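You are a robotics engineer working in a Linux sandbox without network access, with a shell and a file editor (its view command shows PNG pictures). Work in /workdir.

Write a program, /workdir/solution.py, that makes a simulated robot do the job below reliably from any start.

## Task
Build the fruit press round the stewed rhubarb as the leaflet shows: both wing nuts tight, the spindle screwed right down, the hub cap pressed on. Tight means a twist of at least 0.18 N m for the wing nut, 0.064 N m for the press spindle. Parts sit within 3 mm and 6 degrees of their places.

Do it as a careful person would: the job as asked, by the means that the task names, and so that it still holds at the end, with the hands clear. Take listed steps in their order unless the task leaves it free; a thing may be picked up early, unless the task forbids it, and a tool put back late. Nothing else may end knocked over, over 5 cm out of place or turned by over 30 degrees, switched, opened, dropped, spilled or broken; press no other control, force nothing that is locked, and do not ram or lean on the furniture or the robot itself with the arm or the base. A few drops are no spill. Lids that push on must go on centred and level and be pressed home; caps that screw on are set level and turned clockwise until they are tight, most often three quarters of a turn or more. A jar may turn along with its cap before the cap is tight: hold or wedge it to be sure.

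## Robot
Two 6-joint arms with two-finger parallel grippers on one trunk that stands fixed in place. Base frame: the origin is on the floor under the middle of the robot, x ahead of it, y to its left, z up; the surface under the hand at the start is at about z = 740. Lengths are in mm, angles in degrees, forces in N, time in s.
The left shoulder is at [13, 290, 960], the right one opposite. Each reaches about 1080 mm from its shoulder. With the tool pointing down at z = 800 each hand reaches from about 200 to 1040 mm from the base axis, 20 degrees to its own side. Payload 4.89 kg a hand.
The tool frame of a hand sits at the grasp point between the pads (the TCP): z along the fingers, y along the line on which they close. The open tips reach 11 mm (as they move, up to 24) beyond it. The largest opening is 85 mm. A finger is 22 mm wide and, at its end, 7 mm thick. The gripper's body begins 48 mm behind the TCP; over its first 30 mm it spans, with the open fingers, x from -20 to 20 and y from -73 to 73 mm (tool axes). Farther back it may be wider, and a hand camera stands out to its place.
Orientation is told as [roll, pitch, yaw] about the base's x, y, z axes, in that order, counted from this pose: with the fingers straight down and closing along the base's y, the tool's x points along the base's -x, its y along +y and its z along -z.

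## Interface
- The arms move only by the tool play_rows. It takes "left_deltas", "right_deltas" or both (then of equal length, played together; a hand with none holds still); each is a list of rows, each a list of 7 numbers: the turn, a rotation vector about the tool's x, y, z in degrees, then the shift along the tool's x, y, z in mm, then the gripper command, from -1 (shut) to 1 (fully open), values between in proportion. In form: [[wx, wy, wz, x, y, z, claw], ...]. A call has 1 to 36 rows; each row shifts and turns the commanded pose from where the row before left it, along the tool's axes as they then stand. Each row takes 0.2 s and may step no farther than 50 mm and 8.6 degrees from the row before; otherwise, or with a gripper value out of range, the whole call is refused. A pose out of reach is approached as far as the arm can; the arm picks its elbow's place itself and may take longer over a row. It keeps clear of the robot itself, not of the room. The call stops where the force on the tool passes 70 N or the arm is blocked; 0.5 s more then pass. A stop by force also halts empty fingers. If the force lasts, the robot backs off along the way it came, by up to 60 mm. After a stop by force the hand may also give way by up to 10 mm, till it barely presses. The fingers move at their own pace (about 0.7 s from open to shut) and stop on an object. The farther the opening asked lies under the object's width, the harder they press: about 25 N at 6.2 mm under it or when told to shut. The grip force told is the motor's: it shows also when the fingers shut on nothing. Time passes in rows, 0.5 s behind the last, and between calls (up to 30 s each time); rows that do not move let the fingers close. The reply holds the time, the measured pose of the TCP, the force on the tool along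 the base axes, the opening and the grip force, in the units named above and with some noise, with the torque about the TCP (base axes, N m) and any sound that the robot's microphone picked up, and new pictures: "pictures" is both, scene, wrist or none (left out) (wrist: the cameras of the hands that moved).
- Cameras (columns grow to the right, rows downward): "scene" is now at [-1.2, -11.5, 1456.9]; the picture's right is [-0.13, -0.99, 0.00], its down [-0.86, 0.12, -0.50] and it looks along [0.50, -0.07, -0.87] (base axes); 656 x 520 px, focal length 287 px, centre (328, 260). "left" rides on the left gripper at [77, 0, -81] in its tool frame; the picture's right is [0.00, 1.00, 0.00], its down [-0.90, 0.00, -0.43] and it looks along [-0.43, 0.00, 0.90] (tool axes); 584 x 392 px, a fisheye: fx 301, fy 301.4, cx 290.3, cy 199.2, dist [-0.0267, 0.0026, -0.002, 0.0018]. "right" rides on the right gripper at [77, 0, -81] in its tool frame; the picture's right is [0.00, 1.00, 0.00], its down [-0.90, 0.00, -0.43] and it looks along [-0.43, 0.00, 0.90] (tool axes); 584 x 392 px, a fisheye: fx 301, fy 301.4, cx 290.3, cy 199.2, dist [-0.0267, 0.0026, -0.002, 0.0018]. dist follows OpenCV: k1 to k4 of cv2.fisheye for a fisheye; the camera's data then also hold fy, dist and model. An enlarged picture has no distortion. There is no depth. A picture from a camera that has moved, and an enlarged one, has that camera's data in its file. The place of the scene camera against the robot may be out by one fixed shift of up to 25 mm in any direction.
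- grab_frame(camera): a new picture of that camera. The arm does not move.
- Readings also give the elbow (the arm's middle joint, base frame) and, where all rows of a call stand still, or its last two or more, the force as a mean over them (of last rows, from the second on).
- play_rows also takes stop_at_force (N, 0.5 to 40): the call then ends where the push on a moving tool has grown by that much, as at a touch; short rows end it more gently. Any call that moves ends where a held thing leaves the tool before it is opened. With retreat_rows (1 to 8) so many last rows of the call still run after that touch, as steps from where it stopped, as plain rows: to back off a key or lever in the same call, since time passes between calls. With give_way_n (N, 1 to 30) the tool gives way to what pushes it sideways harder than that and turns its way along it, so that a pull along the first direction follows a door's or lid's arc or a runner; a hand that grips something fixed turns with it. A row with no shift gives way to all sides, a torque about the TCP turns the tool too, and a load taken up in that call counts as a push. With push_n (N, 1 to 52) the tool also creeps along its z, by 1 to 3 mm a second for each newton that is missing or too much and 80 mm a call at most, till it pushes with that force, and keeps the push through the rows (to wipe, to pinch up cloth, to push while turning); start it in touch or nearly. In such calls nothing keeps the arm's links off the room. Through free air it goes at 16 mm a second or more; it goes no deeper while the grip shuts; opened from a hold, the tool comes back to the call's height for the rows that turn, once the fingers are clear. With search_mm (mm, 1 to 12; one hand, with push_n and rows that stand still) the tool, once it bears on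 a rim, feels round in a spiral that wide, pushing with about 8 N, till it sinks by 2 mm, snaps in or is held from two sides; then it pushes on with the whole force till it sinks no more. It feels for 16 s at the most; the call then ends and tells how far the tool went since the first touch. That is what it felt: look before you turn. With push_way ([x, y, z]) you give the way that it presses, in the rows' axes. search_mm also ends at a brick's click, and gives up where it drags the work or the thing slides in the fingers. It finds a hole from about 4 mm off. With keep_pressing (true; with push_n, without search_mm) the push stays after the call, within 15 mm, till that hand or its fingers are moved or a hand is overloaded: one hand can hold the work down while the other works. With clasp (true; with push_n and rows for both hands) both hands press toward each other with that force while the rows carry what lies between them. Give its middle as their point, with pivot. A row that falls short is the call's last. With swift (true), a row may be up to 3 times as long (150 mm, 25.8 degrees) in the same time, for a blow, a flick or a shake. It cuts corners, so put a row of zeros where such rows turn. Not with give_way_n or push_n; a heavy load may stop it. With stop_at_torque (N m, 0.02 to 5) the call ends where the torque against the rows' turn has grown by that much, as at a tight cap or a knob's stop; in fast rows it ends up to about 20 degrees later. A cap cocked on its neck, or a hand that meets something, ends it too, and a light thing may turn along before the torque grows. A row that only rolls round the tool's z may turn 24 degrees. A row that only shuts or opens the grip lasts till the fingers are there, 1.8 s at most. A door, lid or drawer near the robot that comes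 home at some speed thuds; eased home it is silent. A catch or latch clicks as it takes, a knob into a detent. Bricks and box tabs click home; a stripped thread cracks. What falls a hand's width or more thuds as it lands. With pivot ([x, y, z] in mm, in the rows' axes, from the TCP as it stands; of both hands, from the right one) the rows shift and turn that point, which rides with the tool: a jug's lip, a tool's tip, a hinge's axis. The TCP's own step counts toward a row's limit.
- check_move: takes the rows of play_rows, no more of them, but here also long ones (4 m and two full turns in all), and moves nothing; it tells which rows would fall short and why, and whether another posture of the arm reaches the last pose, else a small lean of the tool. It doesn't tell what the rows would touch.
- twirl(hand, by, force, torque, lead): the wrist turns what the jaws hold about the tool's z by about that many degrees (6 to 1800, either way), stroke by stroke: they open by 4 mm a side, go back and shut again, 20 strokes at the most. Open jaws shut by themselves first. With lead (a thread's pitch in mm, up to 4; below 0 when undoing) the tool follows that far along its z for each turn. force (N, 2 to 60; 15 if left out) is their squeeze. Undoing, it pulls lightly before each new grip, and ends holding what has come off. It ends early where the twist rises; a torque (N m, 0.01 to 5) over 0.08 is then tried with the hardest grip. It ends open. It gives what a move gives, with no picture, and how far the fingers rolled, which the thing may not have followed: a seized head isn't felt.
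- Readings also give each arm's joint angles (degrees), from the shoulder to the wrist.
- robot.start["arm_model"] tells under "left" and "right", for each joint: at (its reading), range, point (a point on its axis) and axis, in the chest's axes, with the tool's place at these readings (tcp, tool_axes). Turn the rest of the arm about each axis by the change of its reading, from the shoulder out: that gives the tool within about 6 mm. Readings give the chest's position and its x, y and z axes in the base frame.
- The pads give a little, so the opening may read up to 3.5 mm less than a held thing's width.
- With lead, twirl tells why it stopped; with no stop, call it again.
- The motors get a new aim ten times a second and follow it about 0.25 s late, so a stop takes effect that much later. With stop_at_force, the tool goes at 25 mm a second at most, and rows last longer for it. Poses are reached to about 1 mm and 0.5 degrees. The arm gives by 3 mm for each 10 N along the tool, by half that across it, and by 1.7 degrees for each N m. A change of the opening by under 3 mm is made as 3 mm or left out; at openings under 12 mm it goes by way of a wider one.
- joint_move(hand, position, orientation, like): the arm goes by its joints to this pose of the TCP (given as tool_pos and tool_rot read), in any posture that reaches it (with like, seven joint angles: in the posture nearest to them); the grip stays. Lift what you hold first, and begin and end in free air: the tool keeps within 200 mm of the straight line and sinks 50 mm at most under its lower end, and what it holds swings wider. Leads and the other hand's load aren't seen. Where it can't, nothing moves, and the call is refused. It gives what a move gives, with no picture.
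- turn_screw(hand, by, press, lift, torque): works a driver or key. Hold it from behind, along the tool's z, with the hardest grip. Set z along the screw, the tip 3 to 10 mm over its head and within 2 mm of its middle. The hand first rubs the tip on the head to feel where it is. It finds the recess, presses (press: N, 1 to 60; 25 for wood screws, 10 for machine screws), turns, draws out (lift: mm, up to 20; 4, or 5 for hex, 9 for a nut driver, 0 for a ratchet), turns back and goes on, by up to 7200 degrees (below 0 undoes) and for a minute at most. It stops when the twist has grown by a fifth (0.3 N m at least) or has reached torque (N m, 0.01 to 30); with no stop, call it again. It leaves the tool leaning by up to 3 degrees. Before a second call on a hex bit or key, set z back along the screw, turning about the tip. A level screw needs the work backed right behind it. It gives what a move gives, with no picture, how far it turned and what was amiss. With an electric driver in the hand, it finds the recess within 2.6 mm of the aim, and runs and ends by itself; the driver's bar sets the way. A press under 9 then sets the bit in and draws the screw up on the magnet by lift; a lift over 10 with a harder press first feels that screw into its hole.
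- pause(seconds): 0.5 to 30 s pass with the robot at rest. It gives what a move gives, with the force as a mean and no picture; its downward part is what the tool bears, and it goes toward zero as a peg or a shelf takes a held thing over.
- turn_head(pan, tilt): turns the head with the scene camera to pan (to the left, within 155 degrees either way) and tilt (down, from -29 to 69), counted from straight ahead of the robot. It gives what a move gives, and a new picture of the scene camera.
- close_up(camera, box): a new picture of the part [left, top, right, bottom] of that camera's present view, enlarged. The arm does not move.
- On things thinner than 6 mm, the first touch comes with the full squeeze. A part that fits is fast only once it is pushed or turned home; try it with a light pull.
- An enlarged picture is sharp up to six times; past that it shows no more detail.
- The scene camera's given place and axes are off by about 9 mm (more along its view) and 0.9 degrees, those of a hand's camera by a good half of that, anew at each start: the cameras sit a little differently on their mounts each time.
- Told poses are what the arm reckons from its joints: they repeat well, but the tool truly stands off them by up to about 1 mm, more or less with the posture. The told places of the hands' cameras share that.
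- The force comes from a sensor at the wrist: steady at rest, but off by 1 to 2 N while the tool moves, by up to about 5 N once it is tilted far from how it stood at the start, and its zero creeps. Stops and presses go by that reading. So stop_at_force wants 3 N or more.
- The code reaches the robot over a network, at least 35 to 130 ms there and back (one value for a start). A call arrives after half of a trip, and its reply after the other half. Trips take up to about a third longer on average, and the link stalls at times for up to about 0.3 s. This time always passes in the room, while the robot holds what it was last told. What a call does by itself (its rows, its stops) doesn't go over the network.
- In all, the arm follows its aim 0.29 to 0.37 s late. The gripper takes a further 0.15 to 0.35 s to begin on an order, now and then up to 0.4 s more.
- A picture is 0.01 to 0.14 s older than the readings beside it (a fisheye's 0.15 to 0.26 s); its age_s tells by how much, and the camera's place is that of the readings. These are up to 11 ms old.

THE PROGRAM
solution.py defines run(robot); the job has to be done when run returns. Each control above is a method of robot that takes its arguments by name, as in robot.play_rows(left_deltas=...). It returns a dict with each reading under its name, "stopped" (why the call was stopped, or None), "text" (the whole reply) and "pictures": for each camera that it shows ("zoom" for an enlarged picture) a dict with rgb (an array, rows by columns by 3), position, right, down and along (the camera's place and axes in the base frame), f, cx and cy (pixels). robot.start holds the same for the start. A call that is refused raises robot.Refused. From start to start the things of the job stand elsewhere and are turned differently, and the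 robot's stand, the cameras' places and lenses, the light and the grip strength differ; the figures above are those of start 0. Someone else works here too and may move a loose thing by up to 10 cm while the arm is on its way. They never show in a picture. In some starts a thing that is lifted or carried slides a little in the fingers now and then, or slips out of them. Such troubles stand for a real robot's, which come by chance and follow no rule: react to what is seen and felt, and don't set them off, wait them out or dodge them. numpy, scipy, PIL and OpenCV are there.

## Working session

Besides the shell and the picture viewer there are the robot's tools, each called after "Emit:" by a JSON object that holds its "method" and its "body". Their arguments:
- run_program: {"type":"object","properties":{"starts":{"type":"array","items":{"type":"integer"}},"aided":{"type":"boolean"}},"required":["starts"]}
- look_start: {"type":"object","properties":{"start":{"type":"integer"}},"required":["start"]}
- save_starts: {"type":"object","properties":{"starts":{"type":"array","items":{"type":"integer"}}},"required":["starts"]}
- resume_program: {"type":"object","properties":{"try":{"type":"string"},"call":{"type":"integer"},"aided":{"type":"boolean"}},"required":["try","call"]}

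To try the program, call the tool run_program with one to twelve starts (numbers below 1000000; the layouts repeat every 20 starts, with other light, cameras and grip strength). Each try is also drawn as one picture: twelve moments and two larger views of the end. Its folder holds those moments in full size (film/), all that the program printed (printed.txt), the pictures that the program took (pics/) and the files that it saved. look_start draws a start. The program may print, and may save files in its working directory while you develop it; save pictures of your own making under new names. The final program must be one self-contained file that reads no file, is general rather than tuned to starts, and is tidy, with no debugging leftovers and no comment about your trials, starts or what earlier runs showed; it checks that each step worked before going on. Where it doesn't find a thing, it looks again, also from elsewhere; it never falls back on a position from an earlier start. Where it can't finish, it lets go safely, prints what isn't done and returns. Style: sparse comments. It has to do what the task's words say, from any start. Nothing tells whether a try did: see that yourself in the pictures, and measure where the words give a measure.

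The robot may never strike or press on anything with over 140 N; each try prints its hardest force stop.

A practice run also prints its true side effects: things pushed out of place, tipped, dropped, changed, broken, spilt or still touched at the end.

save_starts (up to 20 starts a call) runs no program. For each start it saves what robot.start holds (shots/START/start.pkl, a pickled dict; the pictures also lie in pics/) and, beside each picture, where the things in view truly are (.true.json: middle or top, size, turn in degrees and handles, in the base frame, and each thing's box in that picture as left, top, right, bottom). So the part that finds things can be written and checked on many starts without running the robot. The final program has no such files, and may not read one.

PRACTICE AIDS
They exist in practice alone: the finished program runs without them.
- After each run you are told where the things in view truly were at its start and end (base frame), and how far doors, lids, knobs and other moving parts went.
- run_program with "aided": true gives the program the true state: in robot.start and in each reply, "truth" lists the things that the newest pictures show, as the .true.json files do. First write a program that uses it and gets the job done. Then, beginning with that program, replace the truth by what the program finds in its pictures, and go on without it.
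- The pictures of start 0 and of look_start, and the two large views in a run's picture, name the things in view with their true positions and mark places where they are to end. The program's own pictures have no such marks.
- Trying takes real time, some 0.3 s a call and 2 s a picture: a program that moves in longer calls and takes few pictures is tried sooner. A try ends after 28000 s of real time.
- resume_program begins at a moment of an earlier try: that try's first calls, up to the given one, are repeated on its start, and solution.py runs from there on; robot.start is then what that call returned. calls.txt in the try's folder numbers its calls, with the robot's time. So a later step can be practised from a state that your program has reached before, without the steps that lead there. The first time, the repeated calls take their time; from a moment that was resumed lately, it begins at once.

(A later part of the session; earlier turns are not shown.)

Emit:
{"method": "run_program", "body": {"starts": [140,141,143,145,146,147,149,150,154,155,157,158]}}

```text
start 140: the program ran to its end; ended at 2207 s after 2213 calls; force stops 0; side effects: none; picture: runs/021_start140/film.png
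truly, at the start (base frame, mm): juice pan middle [315.0, 165.0, 761.0], turned -90.0 degrees; press basket middle [491.0, 153.0, 786.0], turned -136.0 degrees; half-round board middle [305.0, 299.0, 764.0], turned 0.0 degrees; pressing block middle [375.0, -501.0, 755.0], turned -51.0 degrees; spacer collar middle [242.0, -468.0, 761.0], turned -32.0 degrees; thick washer middle [395.0, -230.0, 758.0], turned -90.0 degrees; half-round board middle [503.0, 315.0, 764.0], turned -82.0 degrees; pressing block middle [226.0, -369.0, 759.0], turned 177.0 degrees; spacer collar middle [295.0, -430.0, 761.0], turned 123.0 degrees; thick washer middle [395.0, -290.0, 758.0], turned -90.0 degrees; pressure pad middle [254.0, -248.0, 756.0], turned 121.0 degrees; cross beam middle [500.0, -60.0, 759.0], turned -90.0 degrees; hand wheel middle [485.0, -340.0, 759.0], turned -90.0 degrees; wing nut middle [361.0, -373.0, 757.0], turned -136.0 degrees; wing nut middle [400.0, -425.0, 760.0], turned -90.0 degrees; press spindle middle [452.0, -212.0, 763.0], turned 49.0 degrees
truly, at the end (base frame, mm): juice pan middle [341.0, -60.0, 785.0], turned -150.0 degrees; press basket middle [341.0, -60.0, 814.0], turned -70.0 degrees; half-round board middle [364.0, -61.0, 837.0], turned -91.0 degrees; pressing block middle [375.0, -501.0, 755.0], turned -51.0 degrees; spacer collar middle [445.0, -418.0, 761.0], turned -1.0 degrees; thick washer middle [395.0, -230.0, 758.0], turned -90.0 degrees; half-round board middle [316.0, -61.0, 837.0], turned 90.0 degrees; pressing block middle [226.0, -369.0, 759.0], turned 177.0 degrees; spacer collar middle [506.0, -417.0, 761.0], turned 122.0 degrees; thick washer middle [395.0, -290.0, 758.0], turned -90.0 degrees; pressure pad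 middle [344.0, 202.0, 756.0], turned 92.0 degrees; cross beam middle [500.0, -60.0, 759.0], turned -90.0 degrees; hand wheel middle [485.0, -340.0, 759.0], turned -90.0 degrees; wing nut middle [361.0, -373.0, 757.0], turned -136.0 degrees; wing nut middle [400.0, -425.0, 760.0], turned -90.0 degrees; press spindle middle [452.0, -212.0, 763.0], turned 49.0 degrees
Stopped: looking over the table again does not help
Not fitted: pressing block, pressing block, pressure pad, spacer collar, spacer collar, cross beam, washer, washer, wing nut, wing nut, spindle, hand wheel, hub cap

start 141: the program ran to its end; ended at 1806 s after 1074 calls; force stops 0; side effects: none; picture: runs/021_start141/film.png
truly, at the start (base frame, mm): juice pan middle [415.0, 165.0, 761.0], turned -90.0 degrees; press basket middle [580.0, 165.0, 786.0], turned -90.0 degrees; half-round board middle [388.0, 302.0, 764.0], turned 137.0 degrees; pressing block middle [409.0, -294.0, 759.0], turned -103.0 degrees; spacer collar middle [541.0, -423.0, 761.0], turned 47.0 degrees; thick washer middle [495.0, -230.0, 758.0], turned -90.0 degrees; half-round board middle [603.0, 314.0, 764.0], turned -177.0 degrees; pressing block middle [369.0, -453.0, 759.0], turned 172.0 degrees; spacer collar middle [455.0, -425.0, 761.0], turned -94.0 degrees; thick washer middle [495.0, -290.0, 758.0], turned -90.0 degrees; pressure pad middle [411.0, -366.0, 756.0], turned -88.0 degrees; cross beam middle [600.0, -60.0, 759.0], turned -90.0 degrees; hand wheel middle [585.0, -340.0, 759.0], turned -90.0 degrees; wing nut middle [507.0, -366.0, 757.0], turned -44.0 degrees; wing nut middle [452.0, -485.0, 748.0], turned 21.0 degrees; press spindle middle [557.0, -263.0, 764.0], turned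 94.0 degrees
truly, at the end (base frame, mm): juice pan middle [439.0, -60.0, 785.0], turned -30.0 degrees; press basket middle [440.0, -59.0, 814.0], turned -130.0 degrees; half-round board middle [464.0, -59.0, 837.0], turned -90.0 degrees; pressing block middle [439.0, -39.0, 863.0], turned -90.0 degrees; spacer collar middle [440.0, -160.0, 887.0], turned 76.0 degrees; thick washer middle [440.0, 41.0, 920.0], turned -60.0 degrees; half-round board middle [418.0, -60.0, 837.0], turned 90.0 degrees; pressing block middle [439.0, -79.0, 863.0], turned -91.0 degrees; spacer collar middle [440.0, 41.0, 887.0], turned -34.0 degrees; thick washer middle [440.0, -160.0, 920.0], turned -75.0 degrees; pressure pad middle [440.0, -60.0, 880.0], turned -44.0 degrees; cross beam middle [441.0, -59.0, 909.0], turned -90.0 degrees; hand wheel middle [440.0, -59.0, 964.0], turned -30.0 degrees; wing nut middle [440.0, 40.0, 933.0], turned 59.0 degrees; wing nut middle [440.0, -160.0, 933.0], turned 39.0 degrees; press spindle middle [441.0, -59.0, 936.0], turned 115.0 degrees

start 143: the program ran to its end; ended at 1716 s after 1023 calls; force stops 0; side effects: none; picture: runs/021_start143/film.png
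truly, at the start (base frame, mm): juice pan middle [615.0, 165.0, 761.0], turned -90.0 degrees; press basket middle [780.0, 165.0, 786.0], turned -90.0 degrees; half-round board middle [605.0, 299.0, 764.0], turned 0.0 degrees; pressing block middle [528.0, -226.0, 759.0], turned 101.0 degrees; spacer collar middle [555.0, -493.0, 752.0], turned 82.0 degrees; thick washer middle [695.0, -230.0, 758.0], turned -90.0 degrees; half-round board middle [711.0, 316.0, 764.0], turned -108.0 degrees; pressing block middle [538.0, -328.0, 759.0], turned -67.0 degrees; spacer collar middle [614.0, -363.0, 761.0], turned -160.0 degrees; thick washer middle [695.0, -290.0, 758.0], turned -90.0 degrees; pressure pad middle [797.0, -502.0, 747.0], turned -65.0 degrees; cross beam middle [800.0, -60.0, 759.0], turned -90.0 degrees; hand wheel middle [811.0, -338.0, 759.0], turned -7.0 degrees; wing nut middle [625.0, -284.0, 757.0], turned -127.0 degrees; wing nut middle [621.0, -433.0, 757.0], turned -80.0 degrees; press spindle middle [750.0, -236.0, 764.0], turned 57.0 degrees
truly, at the end (base frame, mm): juice pan middle [639.0, -61.0, 785.0], turned -151.0 degrees; press basket middle [639.0, -61.0, 814.0], turned -90.0 degrees; half-round board middle [664.0, -61.0, 837.0], turned -90.0 degrees; pressing block middle [639.0, -40.0, 863.0], turned 90.0 degrees; spacer collar middle [639.0, -160.0, 887.0], turned 112.0 degrees; thick washer middle [639.0, 40.0, 920.0], turned -61.0 degrees; half-round board middle [617.0, -60.0, 837.0], turned 90.0 degrees; pressing block middle [640.0, -80.0, 863.0], turned 90.0 degrees; spacer collar middle [640.0, 40.0, 887.0], turned -115.0 degrees; thick washer middle [639.0, -160.0, 920.0], turned -75.0 degrees; pressure pad middle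 [640.0, -60.0, 880.0], turned -49.0 degrees; cross beam middle [640.0, -61.0, 909.0], turned -90.0 degrees; hand wheel middle [640.0, -60.0, 964.0], turned -30.0 degrees; wing nut middle [640.0, 40.0, 933.0], turned 50.0 degrees; wing nut middle [640.0, -160.0, 933.0], turned 29.0 degrees; press spindle middle [640.0, -61.0, 936.0], turned 26.0 degrees

start 145: the program ran to its end; ended at 1730 s after 1025 calls; force stops 0; side effects: none; picture: runs/021_start145/film.png
truly, at the start (base frame, mm): juice pan middle [426.0, 161.0, 761.0], turned 100.0 degrees; press basket middle [580.0, 165.0, 786.0], turned -90.0 degrees; half-round board middle [492.0, 312.0, 764.0], turned 94.0 degrees; pressing block middle [347.0, -233.0, 759.0], turned 135.0 degrees; spacer collar middle [404.0, -497.0, 750.0], turned 170.0 degrees; thick washer middle [495.0, -230.0, 758.0], turned -90.0 degrees; half-round board middle [592.0, 318.0, 764.0], turned -72.0 degrees; pressing block middle [358.0, -441.0, 759.0], turned 4.0 degrees; spacer collar middle [575.0, -450.0, 761.0], turned 157.0 degrees; thick washer middle [495.0, -290.0, 758.0], turned -90.0 degrees; pressure pad middle [378.0, -329.0, 756.0], turned 94.0 degrees; cross beam middle [616.0, -44.0, 759.0], turned 106.0 degrees; hand wheel middle [585.0, -340.0, 759.0], turned -90.0 degrees; wing nut middle [456.0, -346.0, 757.0], turned 146.0 degrees; wing nut middle [478.0, -443.0, 757.0], turned -155.0 degrees; press spindle middle [553.0, -224.0, 764.0], turned 68.0 degrees
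truly, at the end (base frame, mm): juice pan middle [440.0, -61.0, 785.0], turned 134.0 degrees; press basket middle [440.0, -60.0, 814.0], turned -50.0 degrees; half-round board middle [464.0, -60.0, 837.0], turned -90.0 degrees; pressing block middle [440.0, -39.0, 863.0], turned 90.0 degrees; spacer collar middle [441.0, -160.0, 887.0], turned 160.0 degrees; thick washer middle [440.0, 40.0, 920.0], turned -75.0 degrees; half-round board middle [417.0, -60.0, 837.0], turned 90.0 degrees; pressing block middle [440.0, -80.0, 863.0], turned 90.0 degrees; spacer collar middle [441.0, 40.0, 887.0], turned -144.0 degrees; thick washer middle [440.0, -160.0, 920.0], turned -90.0 degrees; pressure pad middle [441.0, -60.0, 880.0], turned 124.0 degrees; cross beam middle [440.0, -59.0, 909.0], turned 90.0 degrees; hand wheel middle [440.0, -59.0, 964.0], turned -30.0 degrees; wing nut middle [440.0, 40.0, 933.0], turned 60.0 degrees; wing nut middle [440.0, -160.0, 933.0], turned -137.0 degrees; press spindle middle [440.0, -59.0, 936.0], turned 37.0 degrees

start 146: the program ran to its end; ended at 1667 s after 978 calls; force stops 0; side effects: none; picture: runs/021_start146/film.png
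truly, at the start (base frame, mm): juice pan middle [438.0, 267.0, 761.0], turned -168.0 degrees; press basket middle [630.0, 265.0, 786.0], turned -90.0 degrees; half-round board middle [455.0, 398.0, 764.0], turned 0.0 degrees; pressing block middle [396.0, -152.0, 759.0], turned -91.0 degrees; spacer collar middle [380.0, -316.0, 761.0], turned -29.0 degrees; thick washer middle [545.0, -130.0, 758.0], turned -90.0 degrees; half-round board middle [585.0, 398.0, 764.0], turned 0.0 degrees; pressing block middle [457.0, -225.0, 759.0], turned -144.0 degrees; spacer collar middle [637.0, -404.0, 752.0], turned 168.0 degrees; thick washer middle [545.0, -190.0, 758.0], turned -90.0 degrees; pressure pad middle [413.0, -401.0, 747.0], turned 126.0 degrees; cross beam middle [650.0, 40.0, 759.0], turned -90.0 degrees; hand wheel middle [635.0, -240.0, 759.0], turned -90.0 degrees; wing nut middle [543.0, -277.0, 757.0], turned 2.0 degrees; wing nut middle [533.0, -397.0, 748.0], turned -114.0 degrees; press spindle middle [677.0, -150.0, 764.0], turned -32.0 degrees
truly, at the end (base frame, mm): juice pan middle [489.0, 40.0, 785.0], turned -87.0 degrees; press basket middle [490.0, 40.0, 814.0], turned -70.0 degrees; half-round board middle [515.0, 40.0, 837.0], turned -90.0 degrees; pressing block middle [491.0, 61.0, 863.0], turned -90.0 degrees; spacer collar middle [490.0, 141.0, 887.0], turned 13.0 degrees; thick washer middle [491.0, 141.0, 920.0], turned -61.0 degrees; half-round board middle [468.0, 41.0, 837.0], turned 90.0 degrees; pressing block middle [490.0, 21.0, 863.0], turned -90.0 degrees; spacer collar middle [490.0, -60.0, 887.0], turned -147.0 degrees; thick washer middle [490.0, -59.0, 920.0], turned -75.0 degrees; pressure pad middle [490.0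, 41.0, 880.0], turned -178.0 degrees; cross beam middle [490.0, 40.0, 909.0], turned -90.0 degrees; hand wheel middle [490.0, 40.0, 964.0], turned -30.0 degrees; wing nut middle [491.0, 140.0, 933.0], turned 60.0 degrees; wing nut middle [490.0, -60.0, 933.0], turned 52.0 degrees; press spindle middle [490.0, 40.0, 936.0], turned 125.0 degrees

start 147: the program ran to its end; ended at 1926 s after 1175 calls; force stops 0; side effects: none; picture: runs/021_start147/film.png
truly, at the start (base frame, mm): juice pan middle [303.0, 216.0, 761.0], turned -172.0 degrees; press basket middle [480.0, 215.0, 786.0], turned -90.0 degrees; half-round board middle [382.0, 362.0, 764.0], turned -142.0 degrees; pressing block middle [319.0, -232.0, 759.0], turned 109.0 degrees; spacer collar middle [201.0, -138.0, 750.0], turned -90.0 degrees; thick washer middle [395.0, -180.0, 758.0], turned -90.0 degrees; half-round board middle [493.0, 334.0, 764.0], turned 118.0 degrees; pressing block middle [271.0, -419.0, 759.0], turned -90.0 degrees; spacer collar middle [357.0, -347.0, 761.0], turned 92.0 degrees; thick washer middle [395.0, -240.0, 758.0], turned -90.0 degrees; pressure pad middle [226.0, -256.0, 756.0], turned -155.0 degrees; cross beam middle [504.0, 17.0, 759.0], turned -111.0 degrees; hand wheel middle [514.0, -311.0, 759.0], turned -161.0 degrees; wing nut middle [409.0, -323.0, 757.0], turned -42.0 degrees; wing nut middle [341.0, -444.0, 748.0], turned -90.0 degrees; press spindle middle [482.0, -233.0, 764.0], turned -17.0 degrees
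truly, at the end (base frame, mm): juice pan middle [340.0, -10.0, 785.0], turned 150.0 degrees; press basket middle [341.0, -11.0, 814.0], turned -30.0 degrees; half-round board middle [364.0, -11.0, 837.0], turned -90.0 degrees; pressing block middle [340.0, 10.0, 863.0], turned 90.0 degrees; spacer collar middle [340.0, 90.0, 887.0], turned 24.0 degrees; thick washer middle [341.0, 90.0, 920.0], turned -60.0 degrees; half-round board middle [318.0, -12.0, 837.0], turned 90.0 degrees; pressing block middle [339.0, -29.0, 863.0], turned 90.0 degrees; spacer collar middle [340.0, -110.0, 887.0], turned 137.0 degrees; thick washer middle [340.0, -110.0, 920.0], turned -75.0 degrees; pressure pad middle [340.0, -9.0, 880.0], turned -56.0 degrees; cross beam middle [340.0, -11.0, 909.0], turned -90.0 degrees; hand wheel middle [340.0, -10.0, 964.0], turned -151.0 degrees; wing nut middle [340.0, 90.0, 933.0], turned 73.0 degrees; wing nut middle [340.0, -110.0, 933.0], turned 47.0 degrees; press spindle middle [340.0, -11.0, 936.0], turned 13.0 degrees

start 149: the program ran to its end; ended at 2250 s after 1349 calls; force stops 0; side effects: none; picture: runs/021_start149/film.png
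truly, at the start (base frame, mm): juice pan middle [315.0, 115.0, 761.0], turned -90.0 degrees; press basket middle [480.0, 115.0, 786.0], turned -90.0 degrees; half-round board middle [305.0, 249.0, 764.0], turned 0.0 degrees; pressing block middle [244.0, -276.0, 759.0], turned -59.0 degrees; spacer collar middle [227.0, -483.0, 761.0], turned 172.0 degrees; thick washer middle [395.0, -280.0, 758.0], turned -90.0 degrees; half-round board middle [538.0, 222.0, 764.0], turned -171.0 degrees; pressing block middle [307.0, -390.0, 759.0], turned 12.0 degrees; spacer collar middle [417.0, -461.0, 761.0], turned 167.0 degrees; thick washer middle [395.0, -340.0, 758.0], turned -90.0 degrees; pressure pad middle [338.0, -550.0, 747.0], turned -71.0 degrees; cross beam middle [500.0, -110.0, 759.0], turned -90.0 degrees; hand wheel middle [485.0, -390.0, 759.0], turned -90.0 degrees; wing nut middle [370.0, -405.0, 760.0], turned -90.0 degrees; wing nut middle [461.0, -547.0, 748.0], turned 85.0 degrees; press spindle middle [490.0, -290.0, 797.0], turned -90.0 degrees
truly, at the end (base frame, mm): juice pan middle [341.0, -110.0, 785.0], turned -151.0 degrees; press basket middle [341.0, -111.0, 814.0], turned -70.0 degrees; half-round board middle [365.0, -110.0, 837.0], turned -90.0 degrees; pressing block middle [340.0, -90.0, 863.0], turned -90.0 degrees; spacer collar middle [341.0, -210.0, 887.0], turned 142.0 degrees; thick washer middle [340.0, -10.0, 920.0], turned -45.0 degrees; half-round board middle [317.0, -110.0, 837.0], turned 90.0 degrees; pressing block middle [340.0, -130.0, 863.0], turned 91.0 degrees; spacer collar middle [340.0, -10.0, 887.0], turned -133.0 degrees; thick washer middle [341.0, -210.0, 920.0], turned -90.0 degrees; pressure pad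 middle [340.0, -110.0, 880.0], turned -71.0 degrees; cross beam middle [340.0, -109.0, 909.0], turned -90.0 degrees; hand wheel middle [340.0, -110.0, 964.0], turned -92.0 degrees; wing nut middle [340.0, -10.0, 933.0], turned 60.0 degrees; wing nut middle [415.0, -452.0, 757.0], turned 2.0 degrees; press spindle middle [340.0, -109.0, 936.0], turned -45.0 degrees
skipped wing nut the fingers missed the wing nut

start 150: the program ran to its end; ended at 1898 s after 1128 calls; force stops 0; side effects: none; picture: runs/021_start150/film.png
truly, at the start (base frame, mm): juice pan middle [365.0, 215.0, 761.0], turned -90.0 degrees; press basket middle [530.0, 215.0, 786.0], turned -90.0 degrees; half-round board middle [344.0, 346.0, 764.0], turned -24.0 degrees; pressing block middle [346.0, -314.0, 759.0], turned 102.0 degrees; spacer collar middle [365.0, -445.0, 750.0], turned 2.0 degrees; thick washer middle [445.0, -180.0, 758.0], turned -90.0 degrees; half-round board middle [556.0, 359.0, 764.0], turned 20.0 degrees; pressing block middle [309.0, -396.0, 759.0], turned 167.0 degrees; spacer collar middle [320.0, -224.0, 761.0], turned -55.0 degrees; thick washer middle [445.0, -240.0, 758.0], turned -90.0 degrees; pressure pad middle [549.0, -393.0, 756.0], turned -47.0 degrees; cross beam middle [550.0, -10.0, 759.0], turned -90.0 degrees; hand wheel middle [535.0, -290.0, 759.0], turned -90.0 degrees; wing nut middle [445.0, -297.0, 757.0], turned -157.0 degrees; wing nut middle [417.0, -425.0, 748.0], turned 155.0 degrees; press spindle middle [492.0, -179.0, 764.0], turned 67.0 degrees
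truly, at the end (base frame, mm): juice pan middle [390.0, -11.0, 785.0], turned -29.0 degrees; press basket middle [390.0, -9.0, 814.0], turned -51.0 degrees; half-round board middle [414.0, -11.0, 837.0], turned -90.0 degrees; pressing block middle [389.0, 11.0, 863.0], turned 90.0 degrees; spacer collar middle [390.0, -110.0, 887.0], turned 29.0 degrees; thick washer middle [390.0, 90.0, 920.0], turned -133.0 degrees; half-round board middle [368.0, -10.0, 837.0], turned 90.0 degrees; pressing block middle [389.0, -29.0, 863.0], turned -90.0 degrees; spacer collar middle [391.0, 90.0, 887.0], turned -26.0 degrees; thick washer middle [390.0, -110.0, 920.0], turned -75.0 degrees; pressure pad middle [391.0, -10.0, 880.0], turned -2.0 degrees; cross beam middle [390.0, -10.0, 909.0], turned -90.0 degrees; hand wheel middle [391.0, -10.0, 964.0], turned -89.0 degrees; wing nut middle [390.0, 90.0, 933.0], turned 61.0 degrees; wing nut middle [390.0, -110.0, 933.0], turned 50.0 degrees; press spindle middle [390.0, -10.0, 936.0], turned 35.0 degrees

start 154: the program ran to its end; ended at 2012 s after 1217 calls; force stops 0; side effects: none; picture: runs/021_start154/film.png
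truly, at the start (base frame, mm): juice pan middle [365.0, 115.0, 761.0], turned -90.0 degrees; press basket middle [544.0, 125.0, 786.0], turned 20.0 degrees; half-round board middle [355.0, 249.0, 764.0], turned 0.0 degrees; pressing block middle [284.0, -276.0, 759.0], turned 104.0 degrees; spacer collar middle [299.0, -498.0, 761.0], turned 136.0 degrees; thick washer middle [445.0, -280.0, 758.0], turned -90.0 degrees; half-round board middle [485.0, 249.0, 764.0], turned 0.0 degrees; pressing block middle [386.0, -472.0, 759.0], turned 103.0 degrees; spacer collar middle [278.0, -413.0, 761.0], turned 154.0 degrees; thick washer middle [445.0, -340.0, 758.0], turned -90.0 degrees; pressure pad middle [335.0, -407.0, 756.0], turned -90.0 degrees; cross beam middle [550.0, -110.0, 759.0], turned -90.0 degrees; hand wheel middle [535.0, -390.0, 759.0], turned -90.0 degrees; wing nut middle [442.0, -414.0, 757.0], turned 59.0 degrees; wing nut middle [381.0, -533.0, 749.0], turned 18.0 degrees; press spindle middle [495.0, -307.0, 764.0], turned 161.0 degrees
truly, at the end (base frame, mm): juice pan middle [390.0, -112.0, 785.0], turned -151.0 degrees; press basket middle [390.0, -111.0, 814.0], turned 50.0 degrees; half-round board middle [414.0, -111.0, 837.0], turned -90.0 degrees; pressing block middle [390.0, -90.0, 863.0], turned 90.0 degrees; spacer collar middle [389.0, -210.0, 887.0], turned -165.0 degrees; thick washer middle [390.0, -10.0, 920.0], turned -76.0 degrees; half-round board middle [366.0, -110.0, 837.0], turned 89.0 degrees; pressing block middle [390.0, -129.0, 863.0], turned 90.0 degrees; spacer collar middle [391.0, -10.0, 887.0], turned -86.0 degrees; thick washer middle [390.0, -210.0, 920.0], turned -96.0 degrees; pressure pad middle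 [390.0, -110.0, 880.0], turned 15.0 degrees; cross beam middle [391.0, -110.0, 909.0], turned -90.0 degrees; hand wheel middle [391.0, -110.0, 964.0], turned -30.0 degrees; wing nut middle [390.0, -10.0, 933.0], turned 61.0 degrees; wing nut middle [390.0, -210.0, 933.0], turned 28.0 degrees; press spindle middle [391.0, -110.0, 936.0], turned 122.0 degrees

start 155: the program ran to its end; ended at 2982 s after 1696 calls; force stops 0; side effects: none; picture: runs/021_start155/film.png
truly, at the start (base frame, mm): juice pan middle [335.0, 232.0, 761.0], turned -177.0 degrees; press basket middle [561.0, 179.0, 786.0], turned -180.0 degrees; half-round board middle [468.0, 357.0, 764.0], turned -102.0 degrees; pressing block middle [277.0, -183.0, 759.0], turned 35.0 degrees; spacer collar middle [301.0, -379.0, 761.0], turned 95.0 degrees; thick washer middle [445.0, -180.0, 758.0], turned -90.0 degrees; half-round board middle [577.0, 344.0, 764.0], turned -19.0 degrees; pressing block middle [292.0, -283.0, 759.0], turned -65.0 degrees; spacer collar middle [490.0, -181.0, 761.0], turned -179.0 degrees; thick washer middle [445.0, -240.0, 758.0], turned -90.0 degrees; pressure pad middle [493.0, -450.0, 747.0], turned 145.0 degrees; cross beam middle [509.0, -38.0, 759.0], turned 89.0 degrees; hand wheel middle [535.0, -290.0, 759.0], turned -90.0 degrees; wing nut middle [412.0, -261.0, 757.0], turned -91.0 degrees; wing nut middle [463.0, -363.0, 757.0], turned -121.0 degrees; press spindle middle [558.0, -103.0, 764.0], turned -105.0 degrees
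truly, at the end (base frame, mm): juice pan middle [390.0, -10.0, 785.0], turned 91.0 degrees; press basket middle [390.0, -10.0, 814.0], turned -150.0 degrees; half-round board middle [413.0, -10.0, 837.0], turned -90.0 degrees; pressing block middle [390.0, 11.0, 863.0], turned 90.0 degrees; spacer collar middle [391.0, -185.0, 761.0], turned 110.0 degrees; thick washer middle [487.0, -97.0, 750.0], turned -144.0 degrees; half-round board middle [367.0, -9.0, 837.0], turned 90.0 degrees; pressing block middle [387.0, -27.0, 863.0], turned 95.0 degrees; spacer collar middle [390.0, 90.0, 887.0], turned -147.0 degrees; thick washer middle [433.0, -198.0, 750.0], turned -70.0 degrees; pressure pad middle [389.0, -9.0, 880.0], turned -155.0 degrees; cross beam middle [538.0, -188.0, 791.0], turned 93.0 degrees; hand wheel middle [535.0, -290.0, 759.0], turned -90.0 degrees; wing nut middle [365.0, -321.0, 757.0], turned -123.0 degrees; wing nut middle [461.0, -365.0, 757.0], turned -121.0 degrees; press spindle middle [538.0, -188.0, 819.0], turned 85.0 degrees
skipped wing nut the fingers missed the wing nut
skipped wing nut the fingers missed the wing nut
Stopped: the spindle does not go down
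Not fitted: spindle, hand wheel, hub cap

start 157: the program ran to its end; ended at 1886 s after 1141 calls; force stops 0; side effects: none; picture: runs/021_start157/film.png
truly, at the start (base frame, mm): juice pan middle [465.0, 165.0, 761.0], turned -90.0 degrees; press basket middle [630.0, 165.0, 786.0], turned -90.0 degrees; half-round board middle [455.0, 298.0, 764.0], turned 0.0 degrees; pressing block middle [373.0, -236.0, 759.0], turned -29.0 degrees; spacer collar middle [465.0, -284.0, 761.0], turned -163.0 degrees; thick washer middle [545.0, -230.0, 758.0], turned -90.0 degrees; half-round board middle [599.0, 315.0, 764.0], turned 125.0 degrees; pressing block middle [562.0, -500.0, 750.0], turned -103.0 degrees; spacer collar middle [641.0, -380.0, 761.0], turned 98.0 degrees; thick washer middle [545.0, -290.0, 758.0], turned -90.0 degrees; pressure pad middle [381.0, -327.0, 756.0], turned 114.0 degrees; cross beam middle [650.0, -60.0, 759.0], turned -90.0 degrees; hand wheel middle [427.0, -495.0, 755.0], turned -89.0 degrees; wing nut middle [591.0, -316.0, 757.0], turned 87.0 degrees; wing nut middle [507.0, -339.0, 757.0], turned -76.0 degrees; press spindle middle [650.0, -278.0, 764.0], turned 26.0 degrees
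truly, at the end (base frame, mm): juice pan middle [490.0, -60.0, 785.0], turned -30.0 degrees; press basket middle [490.0, -60.0, 814.0], turned -90.0 degrees; half-round board middle [514.0, -60.0, 837.0], turned -90.0 degrees; pressing block middle [490.0, -39.0, 863.0], turned -90.0 degrees; spacer collar middle [490.0, 40.0, 887.0], turned -133.0 degrees; thick washer middle [490.0, 40.0, 920.0], turned -60.0 degrees; half-round board middle [467.0, -60.0, 837.0], turned 90.0 degrees; pressing block middle [490.0, -80.0, 863.0], turned 90.0 degrees; spacer collar middle [490.0, -160.0, 887.0], turned 128.0 degrees; thick washer middle [489.0, -160.0, 920.0], turned -75.0 degrees; pressure pad middle [491.0, -59.0, 880.0], turned 149.0 degrees; cross beam middle [491.0, -60.0, 909.0], turned -90.0 degrees; hand wheel middle [490.0, -60.0, 964.0], turned 30.0 degrees; wing nut middle [490.0, 40.0, 933.0], turned 51.0 degrees; wing nut middle [490.0, -160.0, 933.0], turned -145.0 degrees; press spindle middle [491.0, -60.0, 936.0], turned -174.0 degrees

start 158: the program ran to its end; ended at 1900 s after 1096 calls; force stops 0; side effects: none; picture: runs/021_start158/film.png
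truly, at the start (base frame, mm): juice pan middle [389.0, 210.0, 761.0], turned 169.0 degrees; press basket middle [583.0, 197.0, 786.0], turned 96.0 degrees; half-round board middle [407.0, 366.0, 764.0], turned -121.0 degrees; pressing block middle [429.0, -181.0, 759.0], turned 98.0 degrees; spacer collar middle [470.0, -451.0, 752.0], turned 19.0 degrees; thick washer middle [495.0, -180.0, 758.0], turned -90.0 degrees; half-round board middle [560.0, 360.0, 764.0], turned -32.0 degrees; pressing block middle [395.0, -240.0, 759.0], turned -90.0 degrees; spacer collar middle [354.0, -451.0, 752.0], turned 105.0 degrees; thick washer middle [495.0, -240.0, 758.0], turned -90.0 degrees; pressure pad middle [321.0, -372.0, 756.0], turned 117.0 degrees; cross beam middle [600.0, -10.0, 759.0], turned -90.0 degrees; hand wheel middle [608.0, -284.0, 759.0], turned -168.0 degrees; wing nut middle [455.0, -284.0, 757.0], turned 42.0 degrees; wing nut middle [527.0, -402.0, 757.0], turned -31.0 degrees; press spindle middle [600.0, -149.0, 764.0], turned 7.0 degrees
truly, at the end (base frame, mm): juice pan middle [441.0, -10.0, 785.0], turned 90.0 degrees; press basket middle [441.0, -10.0, 814.0], turned 110.0 degrees; half-round board middle [464.0, -10.0, 837.0], turned -90.0 degrees; pressing block middle [441.0, 10.0, 863.0], turned 90.0 degrees; spacer collar middle [441.0, 90.0, 887.0], turned 78.0 degrees; thick washer middle [441.0, 90.0, 920.0], turned -74.0 degrees; half-round board middle [417.0, -10.0, 837.0], turned 90.0 degrees; pressing block middle [440.0, -30.0, 863.0], turned -90.0 degrees; spacer collar middle [440.0, -111.0, 887.0], turned 164.0 degrees; thick washer middle [440.0, -110.0, 920.0], turned -76.0 degrees; pressure pad middle [441.0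, -11.0, 880.0], turned 147.0 degrees; cross beam middle [441.0, -10.0, 909.0], turned -90.0 degrees; hand wheel middle [441.0, -9.0, 964.0], turned -149.0 degrees; wing nut middle [440.0, 90.0, 933.0], turned 56.0 degrees; wing nut middle [440.0, -110.0, 933.0], turned 36.0 degrees; press spindle middle [441.0, -10.0, 936.0], turned 26.0 degrees
```

```bash
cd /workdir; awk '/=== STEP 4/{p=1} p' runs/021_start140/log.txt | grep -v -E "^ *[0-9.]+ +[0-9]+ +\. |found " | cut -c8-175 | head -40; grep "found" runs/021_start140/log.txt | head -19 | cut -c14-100
```

```text
  179 === STEP 4 pressing block wall 672 cpu 81
  189 inspect pressing block 0.88 [ 225.6 -369.1  748.5] tilt 0.2 yaw 86.6 moved 0.4 0.5 miss 348.1 -105.0 86.5 roll 0
  189 - pick right
  189 plan left pinch [ 0.  0. 11.] facing 1 lean 0 depth 7 aside 0 pressing block [ 225.6 -369.2  777.5] tilt 180.0 yaw 86.6
  192    check: left hand would fall short: row 16, 17, 18, 19, 20 (row 16: the arm would meet the other arm; short by 8.0 mm and 1.0 degrees; no clear posture reaches 
  193    check: left hand would fall short: row 16, 17, 18, 19, 20 (row 16: the arm would meet the other arm; short by 11.0 mm and 1.0 degrees; no clear posture reaches
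  194    check: left hand would fall short: row 16, 17, 18, 19, 20 (row 16: the arm would meet the other arm; short by 12.0 mm and 1.0 degrees; no clear posture reaches
  194 plan left pinch [ 0.  0. 11.] facing 0 lean 0 depth 7 aside 0 pressing block [ 225.6 -369.2  777.5] tilt 180.0 yaw -93.4
  195    check: left hand would fall short: row 16, 17, 18, 19, 20 (row 16: the arm would meet the other arm; short by 6.0 mm and 0.0 degrees; no clear posture reaches 
  196    check: left hand would fall short: row 16, 17, 18, 19, 20 (row 16: the arm would meet the other arm; short by 8.0 mm and 0.0 degrees; no clear posture reaches 
  197    check: left hand would fall short: row 16, 17, 18, 19, 20 (row 16: the arm would meet the other arm; short by 11.0 mm and 0.0 degrees; no clear posture reaches
  197 plan left pinch [15.  0. 11.] facing 1 lean 0 depth 7 aside 0 pressing block [ 226.5 -354.2  777.5] tilt 180.0 yaw 86.6
  198    check: left hand would fall short: row 16, 17, 18, 19 (row 16: the arm would meet the other arm; short by 116.0 mm and 9.0 degrees; no clear posture reaches th
  199    check: left hand would fall short: row 16, 17, 18, 19 (row 16: the arm would meet the other arm; short by 118.0 mm and 9.0 degrees; no clear posture reaches th
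  200    check: left hand would fall short: row 16, 17, 18, 19 (row 16: the arm would meet the other arm; short by 120.0 mm and 9.0 degrees; no clear posture reaches th
  200 plan left pinch [-15.   0.  11.] facing 1 lean 0 depth 7 aside 0 pressing block [ 224.8 -384.1  777.5] tilt 180.0 yaw 86.6
  201    check: left hand would fall short: row 16, 17, 18, 19, 20 (row 16: the arm would meet the other arm; short by 8.0 mm and 1.0 degrees; no clear posture reaches 
  202    check: left hand would fall short: row 16, 17, 18, 19, 20 (row 16: the arm would meet the other arm; short by 11.0 mm and 1.0 degrees; no clear posture reaches
  203    check: left hand would fall short: row 16, 17, 18, 19, 20 (row 16: the arm would meet the other arm; short by 8.0 mm and 1.0 degrees; no clear posture reaches 
  203 plan right pinch [ 0.  0. 14.] facing 0 lean 48 depth 3 aside 7 pressing block [ 226.3 -358.   782.7] tilt 132.0 yaw -93.4
  204    check: right hand would fall short: row 9 (row 9: the arm would meet the robot's body; short by 6.0 mm and 0.0 degrees; another posture of the arm reaches the 
  205    check: right hand would fall short: row 9 (row 9: the arm would meet the robot's body; short by 6.0 mm and 0.0 degrees; another posture of the arm reaches the 
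  206    check: right hand would fall short: row 9 (row 9: the arm would meet the robot's body; short by 6.0 mm and 0.0 degrees; another posture of the arm reaches the 
  206 plan right pinch [ 0.  0. 11.] facing 0 lean 48 depth 1 aside 0 pressing block [ 226.7 -351.9  775.8] tilt 132.0 yaw -93.4
  207    check: right hand would fall short: row 9 (row 9: the arm would meet the robot's body; short by 15.0 mm and 0.0 degrees; another posture of the arm reaches the
  208    check: right hand would fall short: row 9 (row 9: the arm would meet the robot's body; short by 15.0 mm and 0.0 degrees; another posture of the arm reaches the
  209    check: right hand would fall short: row 9 (row 9: the arm would meet the robot's body; short by 15.0 mm and 0.0 degrees; another posture of the arm reaches the
  209 plan right pinch [15.  0. 11.] facing 0 lean 48 depth 1 aside 0 pressing block [ 227.6 -336.9  775.8] tilt 132.0 yaw -93.4
  210    check: right hand would fall short: row 9 (row 9: the arm would meet the robot's body; short by 15.0 mm and 0.0 degrees; another posture of the arm reaches the
  211    check: right hand would fall short: row 9 (row 9: the arm would meet the robot's body; short by 15.0 mm and 0.0 degrees; another posture of the arm reaches the
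  212    check: right hand would fall short: row 9 (row 9: the arm would meet the robot's body; short by 15.0 mm and 0.0 degrees; another posture of the arm reaches the
  212 plan right pinch [-15.   0.  11.] facing 0 lean 48 depth 1 aside 0 pressing block [ 225.8 -366.8  775.8] tilt 132.0 yaw -93.4
  213    check: right hand would fall short: row 9 (row 9: the arm would meet the robot's body; short by 16.0 mm and 0.0 degrees; another posture of the arm reaches the
  214    check: right hand would fall short: row 9 (row 9: the arm would meet the robot's body; short by 16.0 mm and 0.0 degrees; another posture of the arm reaches the
  215    check: right hand would fall short: row 9 (row 9: the arm would meet the robot's body; short by 16.0 mm and 0.0 degrees; another posture of the arm reaches the
  215 plan left pinch [ 0.  0. 11.] facing 1 lean 0 depth 7 aside 0 pressing block [ 225.6 -369.2  777.5] tilt 180.0 yaw 86.6
  216    check: left hand would fall short: row 16, 17, 18, 19, 20 (row 16: the arm would meet the other arm; short by 8.0 mm and 1.0 degrees; no clear posture reaches 
  217    check: left hand would fall short: row 16, 17, 18, 19, 20 (row 16: the arm would meet the other arm; short by 11.0 mm and 1.0 degrees; no clear posture reaches
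  218    check: left hand would fall short: row 16, 17, 18, 19, 20 (row 16: the arm would meet the other arm; short by 12.0 mm and 1.0 degrees; no clear posture reaches
  218 plan left pinch [ 0.  0. 11.] facing 0 lean 0 depth 7 aside 0 pressing block [ 225.6 -369.2  777.5] tilt 180.0 yaw -93.4
  found juice pan [314.6 164.8 760.9] tilt 0 yaw 30
  found basket [490.4 152.6 785.8] tilt 0 yaw 4
  found cross beam [499.1 -60.3 760. ] tilt 4 yaw 90
  found hand wheel [ 484.9 -340.3  759.4] tilt 1 yaw 30
  found pressure pad [ 253.9 -248.7  755.6] tilt 2 yaw 0
  found half-round board [304.7 298.1 764.9] tilt 0 yaw -0
  found half-round board [503.2 313.9 765.2] tilt 3 yaw -82
  found pressing block [ 225.6 -369.6  758.5] tilt 0 yaw 86
  found pressing block [ 374.9 -501.9  753.4] tilt 7 yaw 38
  found spindle stand [ 490.  -240.5  764.9] tilt 1 yaw 0
  found spindle [ 452.4 -212.6  762.7] tilt 81 yaw -79
  found washer [ 394.6 -230.5  757.9] tilt 1 yaw 0
  found washer [ 394.8 -290.4  758.1] tilt 1 yaw 0
  found hub cap [ 472.1 -460.3  754.8] tilt 2 yaw 0
  found wing nut [ 400.4 -425.4  760.2] tilt 1 yaw -90
  found wing nut [ 361.  -373.8  756.6] tilt 90 yaw -135
  found spacer collar [ 295.3 -430.3  761.3] tilt 1 yaw 0
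  found spacer collar [ 241.8 -468.4  761.3] tilt 1 yaw -0
  found washer rest [ 394.2 -230.4  752.3] tilt 0 yaw -0
```

```bash
cd /workdir && awk '/=== STEP 4/{p=1} /=== STEP 5/{exit} p' runs/020_start120/log.txt | grep -v -E "^ *[0-9.]+ +[0-9]+ +\. |found " | cut -c8-150 | grep -E "plan|last|inspect" | tail -6;  grep -h "check:" runs/02[01]_*/log.txt runs/019_*/log.txt | sed -E 's/.*check: (left|right).*\(row [0-9]+: ([^;]*);.*/\1 \2/' | sort | uniq -c; for d in runs/019_*[0-9] runs/02[01]_*[0-9]; do n=$(grep -c "check:" $d/log.txt); [ $n -gt 0 ] && echo -n "$(basename $d):$n "; done; echo; awk '/=== STEP 4/{p=1} p' runs/021_start140/log.txt | grep -E "plan|inspect|SURVEY|TROUBLE" | cut -c14-125 | sed -E 's/ \[ *[0-9.]+ +-?[0-9.]+ +[0-9.]+ *\] tilt.*//' | awk '!s[$0]++' | head -50
```

```text
  192 plan left pinch [ 0.  0. 11.] facing 0 lean 0 depth 7 aside 0 pressing block [ 226.5 -369.1  777.8] tilt 180.0 yaw -93.5
  195 plan left pinch [15.  0. 11.] facing 1 lean 0 depth 7 aside 0 pressing block [ 227.4 -354.1  777.8] tilt 180.0 yaw 86.5
  198 plan left pinch [-15.   0.  11.] facing 1 lean 0 depth 7 aside 0 pressing block [ 225.5 -384.1  777.8] tilt 180.0 yaw 86.5
  201 plan right pinch [ 0.  0. 14.] facing 0 lean 48 depth 3 aside 7 pressing block [ 227.1 -357.9  783. ] tilt 132.0 yaw -93.5
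  206 last look 0.91 [ 226.3 -368.9  749.4] tilt 0.1 yaw 86.5 moved 0.2 0.1
  226 inspect pressing block 0.88 [340.9 -40.4 853.2] tilt 1.1 yaw 179.8 moved 1.5 0.9 miss 0.8 -0.3 1.1 roll -1
    765 left the arm would meet the other arm
     12 right the arm would meet the other arm
    711 right the arm would meet the robot's body
019_start102:30 019_start111:15 020_start120:12 021_start140:1431 
inspect pressing block 0.88
plan left pinch [ 0.  0. 11.] facing 1 lean 0 depth 7 aside 0 pressing block
plan left pinch [ 0.  0. 11.] facing 0 lean 0 depth 7 aside 0 pressing block
plan left pinch [15.  0. 11.] facing 1 lean 0 depth 7 aside 0 pressing block
plan left pinch [-15.   0.  11.] facing 1 lean 0 depth 7 aside 0 pressing block
plan right pinch [ 0.  0. 14.] facing 0 lean 48 depth 3 aside 7 pressing block
plan right pinch [ 0.  0. 11.] facing 0 lean 48 depth 1 aside 0 pressing block
plan right pinch [15.  0. 11.] facing 0 lean 48 depth 1 aside 0 pressing block
plan right pinch [-15.   0.  11.] facing 0 lean 48 depth 1 aside 0 pressing block
plan right pinch [ 0.  0. 11.] facing 1 lean 0 depth 7 aside 0 pressing block
inspect spacer collar 0.97
plan right pinch [ 0.  0. 12.] facing 4 lean 24 depth 7 aside 4 spacer collar
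inspect pressing block 0.94
inspect pressure pad 0.91
plan right pinch [0. 0. 7.] facing 17 lean -12 depth 3 aside 0 pressure pad
plan right pinch [ 0.  0. 14.] facing 1 lean -48 depth 3 aside -7 pressing block
plan right pinch [ 0.  0. 11.] facing 0 lean 0 depth 7 aside 0 pressing block
inspect spacer collar 0.99
plan right pinch [ 0.  0. 12.] facing 18 lean -12 depth 7 aside 0 spacer collar
inspect pressing block 0.92
SURVEY
inspect pressing block 0.87
inspect pressing block 0.89
inspect pressing block 0.90
inspect pressing block 0.86
inspect pressing block 0.81
inspect pressing block 0.84
inspect pressing block 0.85
inspect pressing block 0.77
inspect pressing block 0.83
TROUBLE in survey : looking over the table again does not help
TROUBLE in fit_part : looking over the table again does not help
```

```bash
cd /workdir && awk '/=== STEP 9/{p=1} p' runs/021_start155/log.txt | grep -v -E "^ *[0-9.]+ +[0-9]+ +\. |found |- (pick|put|lower)" | cut -c8-150 | head -60
```

```text
  351 === STEP 9 cross beam wall 920 cpu 117
  357 inspect cross beam 0.96 [508.5 -37.4 747.7] tilt 0.7 yaw 89.1 moved 1.3 1.0 miss 122.3 -151.1 1.2 roll -0
  357 plan right pinch [-15.   0.  11.] facing 0 lean 0 depth 3 aside 0 cross beam [508.1 -52.4 780.2] tilt 180.0 yaw -90.9
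  361 last look 0.93 [508.4 -37.5 748.9] tilt 0.4 yaw 89.2 moved 0.1 0.4
  366 hold 0.93 shift [-0.  -0.1 -0.1] turn [ 0.  -0.1 -0.1] gap 34.0
  370 hold 0.92 shift [0.1 0.  0.5] turn [-0.5 -0.3  0.1] gap 34.0
  381 inspect cross beam 0.87 [389.6 -10.2 898.3] tilt 0.5 yaw 90.0 moved 0.1 0.7 miss 0.3 -0.5 0.5 roll -0
  381 === STEP 10 washer wall 978 cpu 121
  388 inspect washer 1.00 [ 444.3 -179.4  756.4] tilt 1.1 yaw 0.0 moved 1.1 3.0 miss 275.1 -162.4 1.1 roll -1
  388 plan right pinch [0.  0.  1.5] facing 18 lean 0 depth 3 aside 0 washer [ 444.3 -179.4  778.9] tilt 180.0 yaw 0.0
  392 last look 0.98 [ 444.2 -179.5  756.4] tilt 0.1 yaw 0.0 moved 0.2 0.1
  397 hold 0.99 shift [-0.2 -0.2 -0.5] turn [ 0.1 -0.3  0. ] gap 24.0
  401 hold 0.99 shift [0.  0.  0.2] turn [ 0.1 -0.5  0. ] gap 24.0
  412 inspect washer 1.00 [389.8  89.8 919.7] tilt 0.7 yaw 29.7 moved 0.6 0.9 miss 0.6 0.8 0.7 roll -1
  412 === STEP 11 washer wall 1038 cpu 123
  419 inspect washer 0.99 [ 444.4 -240.   756.4] tilt 0.5 yaw 0.0 moved 1.3 2.8 miss 141.4 -162.4 0.5 roll 0
  419 plan right pinch [0.  0.  1.5] facing 6 lean 0 depth 3 aside 0 washer [ 444.4 -240.   778.9] tilt 180.0 yaw -180.0
  423 last look 0.96 [ 444.4 -240.   756.3] tilt 0.0 yaw 0.0 moved 0.0 0.0
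  428 hold 0.99 shift [-0.1 -0.2 -0.3] turn [-0.1 -0.1  0. ] gap 24.0
  432 hold 0.98 shift [0.1 0.2 0.2] turn [ 0.  -0.2 -0. ] gap 24.0
  443 inspect washer 1.00 [ 388.8 -109.4  919.1] tilt 1.9 yaw 15.4 moved 1.5 1.7 miss 0.8 0.3 1.9 roll 2
  443 === STEP 12 wing nut wall 1092 cpu 126
  450 inspect wing nut 0.92 [ 422.7 -258.8  756.1] tilt 89.9 yaw -91.9 moved 0.6 15.3 miss 349.3 -184.0 89.9 roll 17
  450 plan right pinch [ 0.  0. 17.] facing 1 lean 0 depth 1.3 aside 2 wing nut [ 403.7 -258.1  772.3] tilt 180.0 yaw 178.1
  454 last look 0.95 [ 422.3 -258.4  757.1] tilt 89.9 yaw -90.6 moved 0.6 1.2
  461 TROUBLE in pick : the fingers missed the wing nut
  461 - recover right
  467 inspect wing nut 0.98 [ 422.4 -258.8  756.4] tilt 89.8 yaw -91.0 moved 0.8 1.4 miss 349.5 -183.7 89.8 roll 18
  467 plan right pinch [ 0.  0. 17.] facing 1 lean 0 depth 1.3 aside -2 wing nut [ 407.4 -258.5  771.9] tilt 180.0 yaw 179.0
  471 last look 0.95 [ 422.2 -258.8  757.1] tilt 89.8 yaw -90.9 moved 0.3 0.2
  478 TROUBLE in pick : the fingers missed the wing nut
  478 - recover right
  484 inspect wing nut 0.97 [ 422.4 -259.2  756.5] tilt 89.7 yaw -90.4 moved 0.7 0.4 miss 350.0 -183.5 89.7 roll 18
  484 - nudge right
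  498 inspect wing nut 0.93 [ 433.9 -285.7  757.3] tilt 90.3 yaw -92.5 moved 15.3 2.0 miss 376.9 -182.9 90.3 roll 18
  498 plan right pinch [ 0.  0. 17.] facing 1 lean 0 depth 1.3 aside 0 wing nut [ 416.9 -284.9  771.8] tilt 180.0 yaw 177.5
  502 last look 0.91 [ 433.2 -286.   757.1] tilt 90.3 yaw -92.7 moved 0.8 0.2
  509 TROUBLE in pick : the fingers missed the wing nut
  509 - recover right
  515 inspect wing nut 0.96 [ 433.8 -286.3  755.9] tilt 89.7 yaw -92.7 moved 1.4 0.7 miss 377.5 -184.1 89.8 roll 18
  515 plan right pinch [ 0.  0. 17.] facing 1 lean 0 depth 1.3 aside -4 wing nut [ 420.8 -285.7  771.8] tilt 180.0 yaw 177.3
  519 last look 0.95 [ 433.4 -286.2  757.1] tilt 89.7 yaw -92.7 moved 0.4 0.0
  526 TROUBLE in pick : the fingers missed the wing nut
  526 - recover right
  532 inspect wing nut 0.98 [ 433.4 -286.2  756.7] tilt 89.7 yaw -92.7 moved 0.4 0.1 miss 377.3 -183.4 89.7 roll 18
  532 - nudge right
  546 inspect wing nut 0.92 [ 457.9 -272.2  756.5] tilt 89.5 yaw -61.0 moved 15.2 31.7 miss 372.4 -183.5 89.5 roll 17
  546 plan right pinch [ 0.  0. 17.] facing 1 lean 0 depth 1.3 aside 2 wing nut [ 441.3 -281.4  772.3] tilt 180.0 yaw -151.0
  550 last look 0.93 [ 458.1 -272.5  757.1] tilt 89.5 yaw -60.5 moved 0.4 0.5
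  557 TROUBLE in pick : the fingers missed the wing nut
  557 - recover right
  563 inspect wing nut 0.98 [ 458.1 -272.1  756.9] tilt 89.8 yaw -61.9 moved 0.4 1.5 miss 372.1 -183.2 89.8 roll 18
  563 plan right pinch [ 0.  0. 17.] facing 1 lean 0 depth 1.3 aside -2 wing nut [ 444.8 -279.2  772. ] tilt 180.0 yaw -151.9
  567 last look 0.96 [ 457.9 -272.2  757.1] tilt 89.8 yaw -61.4 moved 0.1 0.5
  574 TROUBLE in pick : the fingers missed the wing nut
  574 - recover right
  580 inspect wing nut 0.98 [ 458.1 -272.1  756.5] tilt 90.0 yaw -63.7 moved 0.6 2.4 miss 371.9 -183.6 90.0 roll 18
  580 - nudge right
  594 inspect wing nut 0.97 [ 427.1 -281.8  756. ] tilt 89.2 yaw -62.3 moved 3.1 2.5 miss 378.1 -183.9 89.2 roll 16
  594 plan right pinch [ 0.  0. 17.] facing 1 lean 0 depth 1.3 aside 0 wing nut [ 412.  -289.7  772.6] tilt 180.0 yaw -152.3
```

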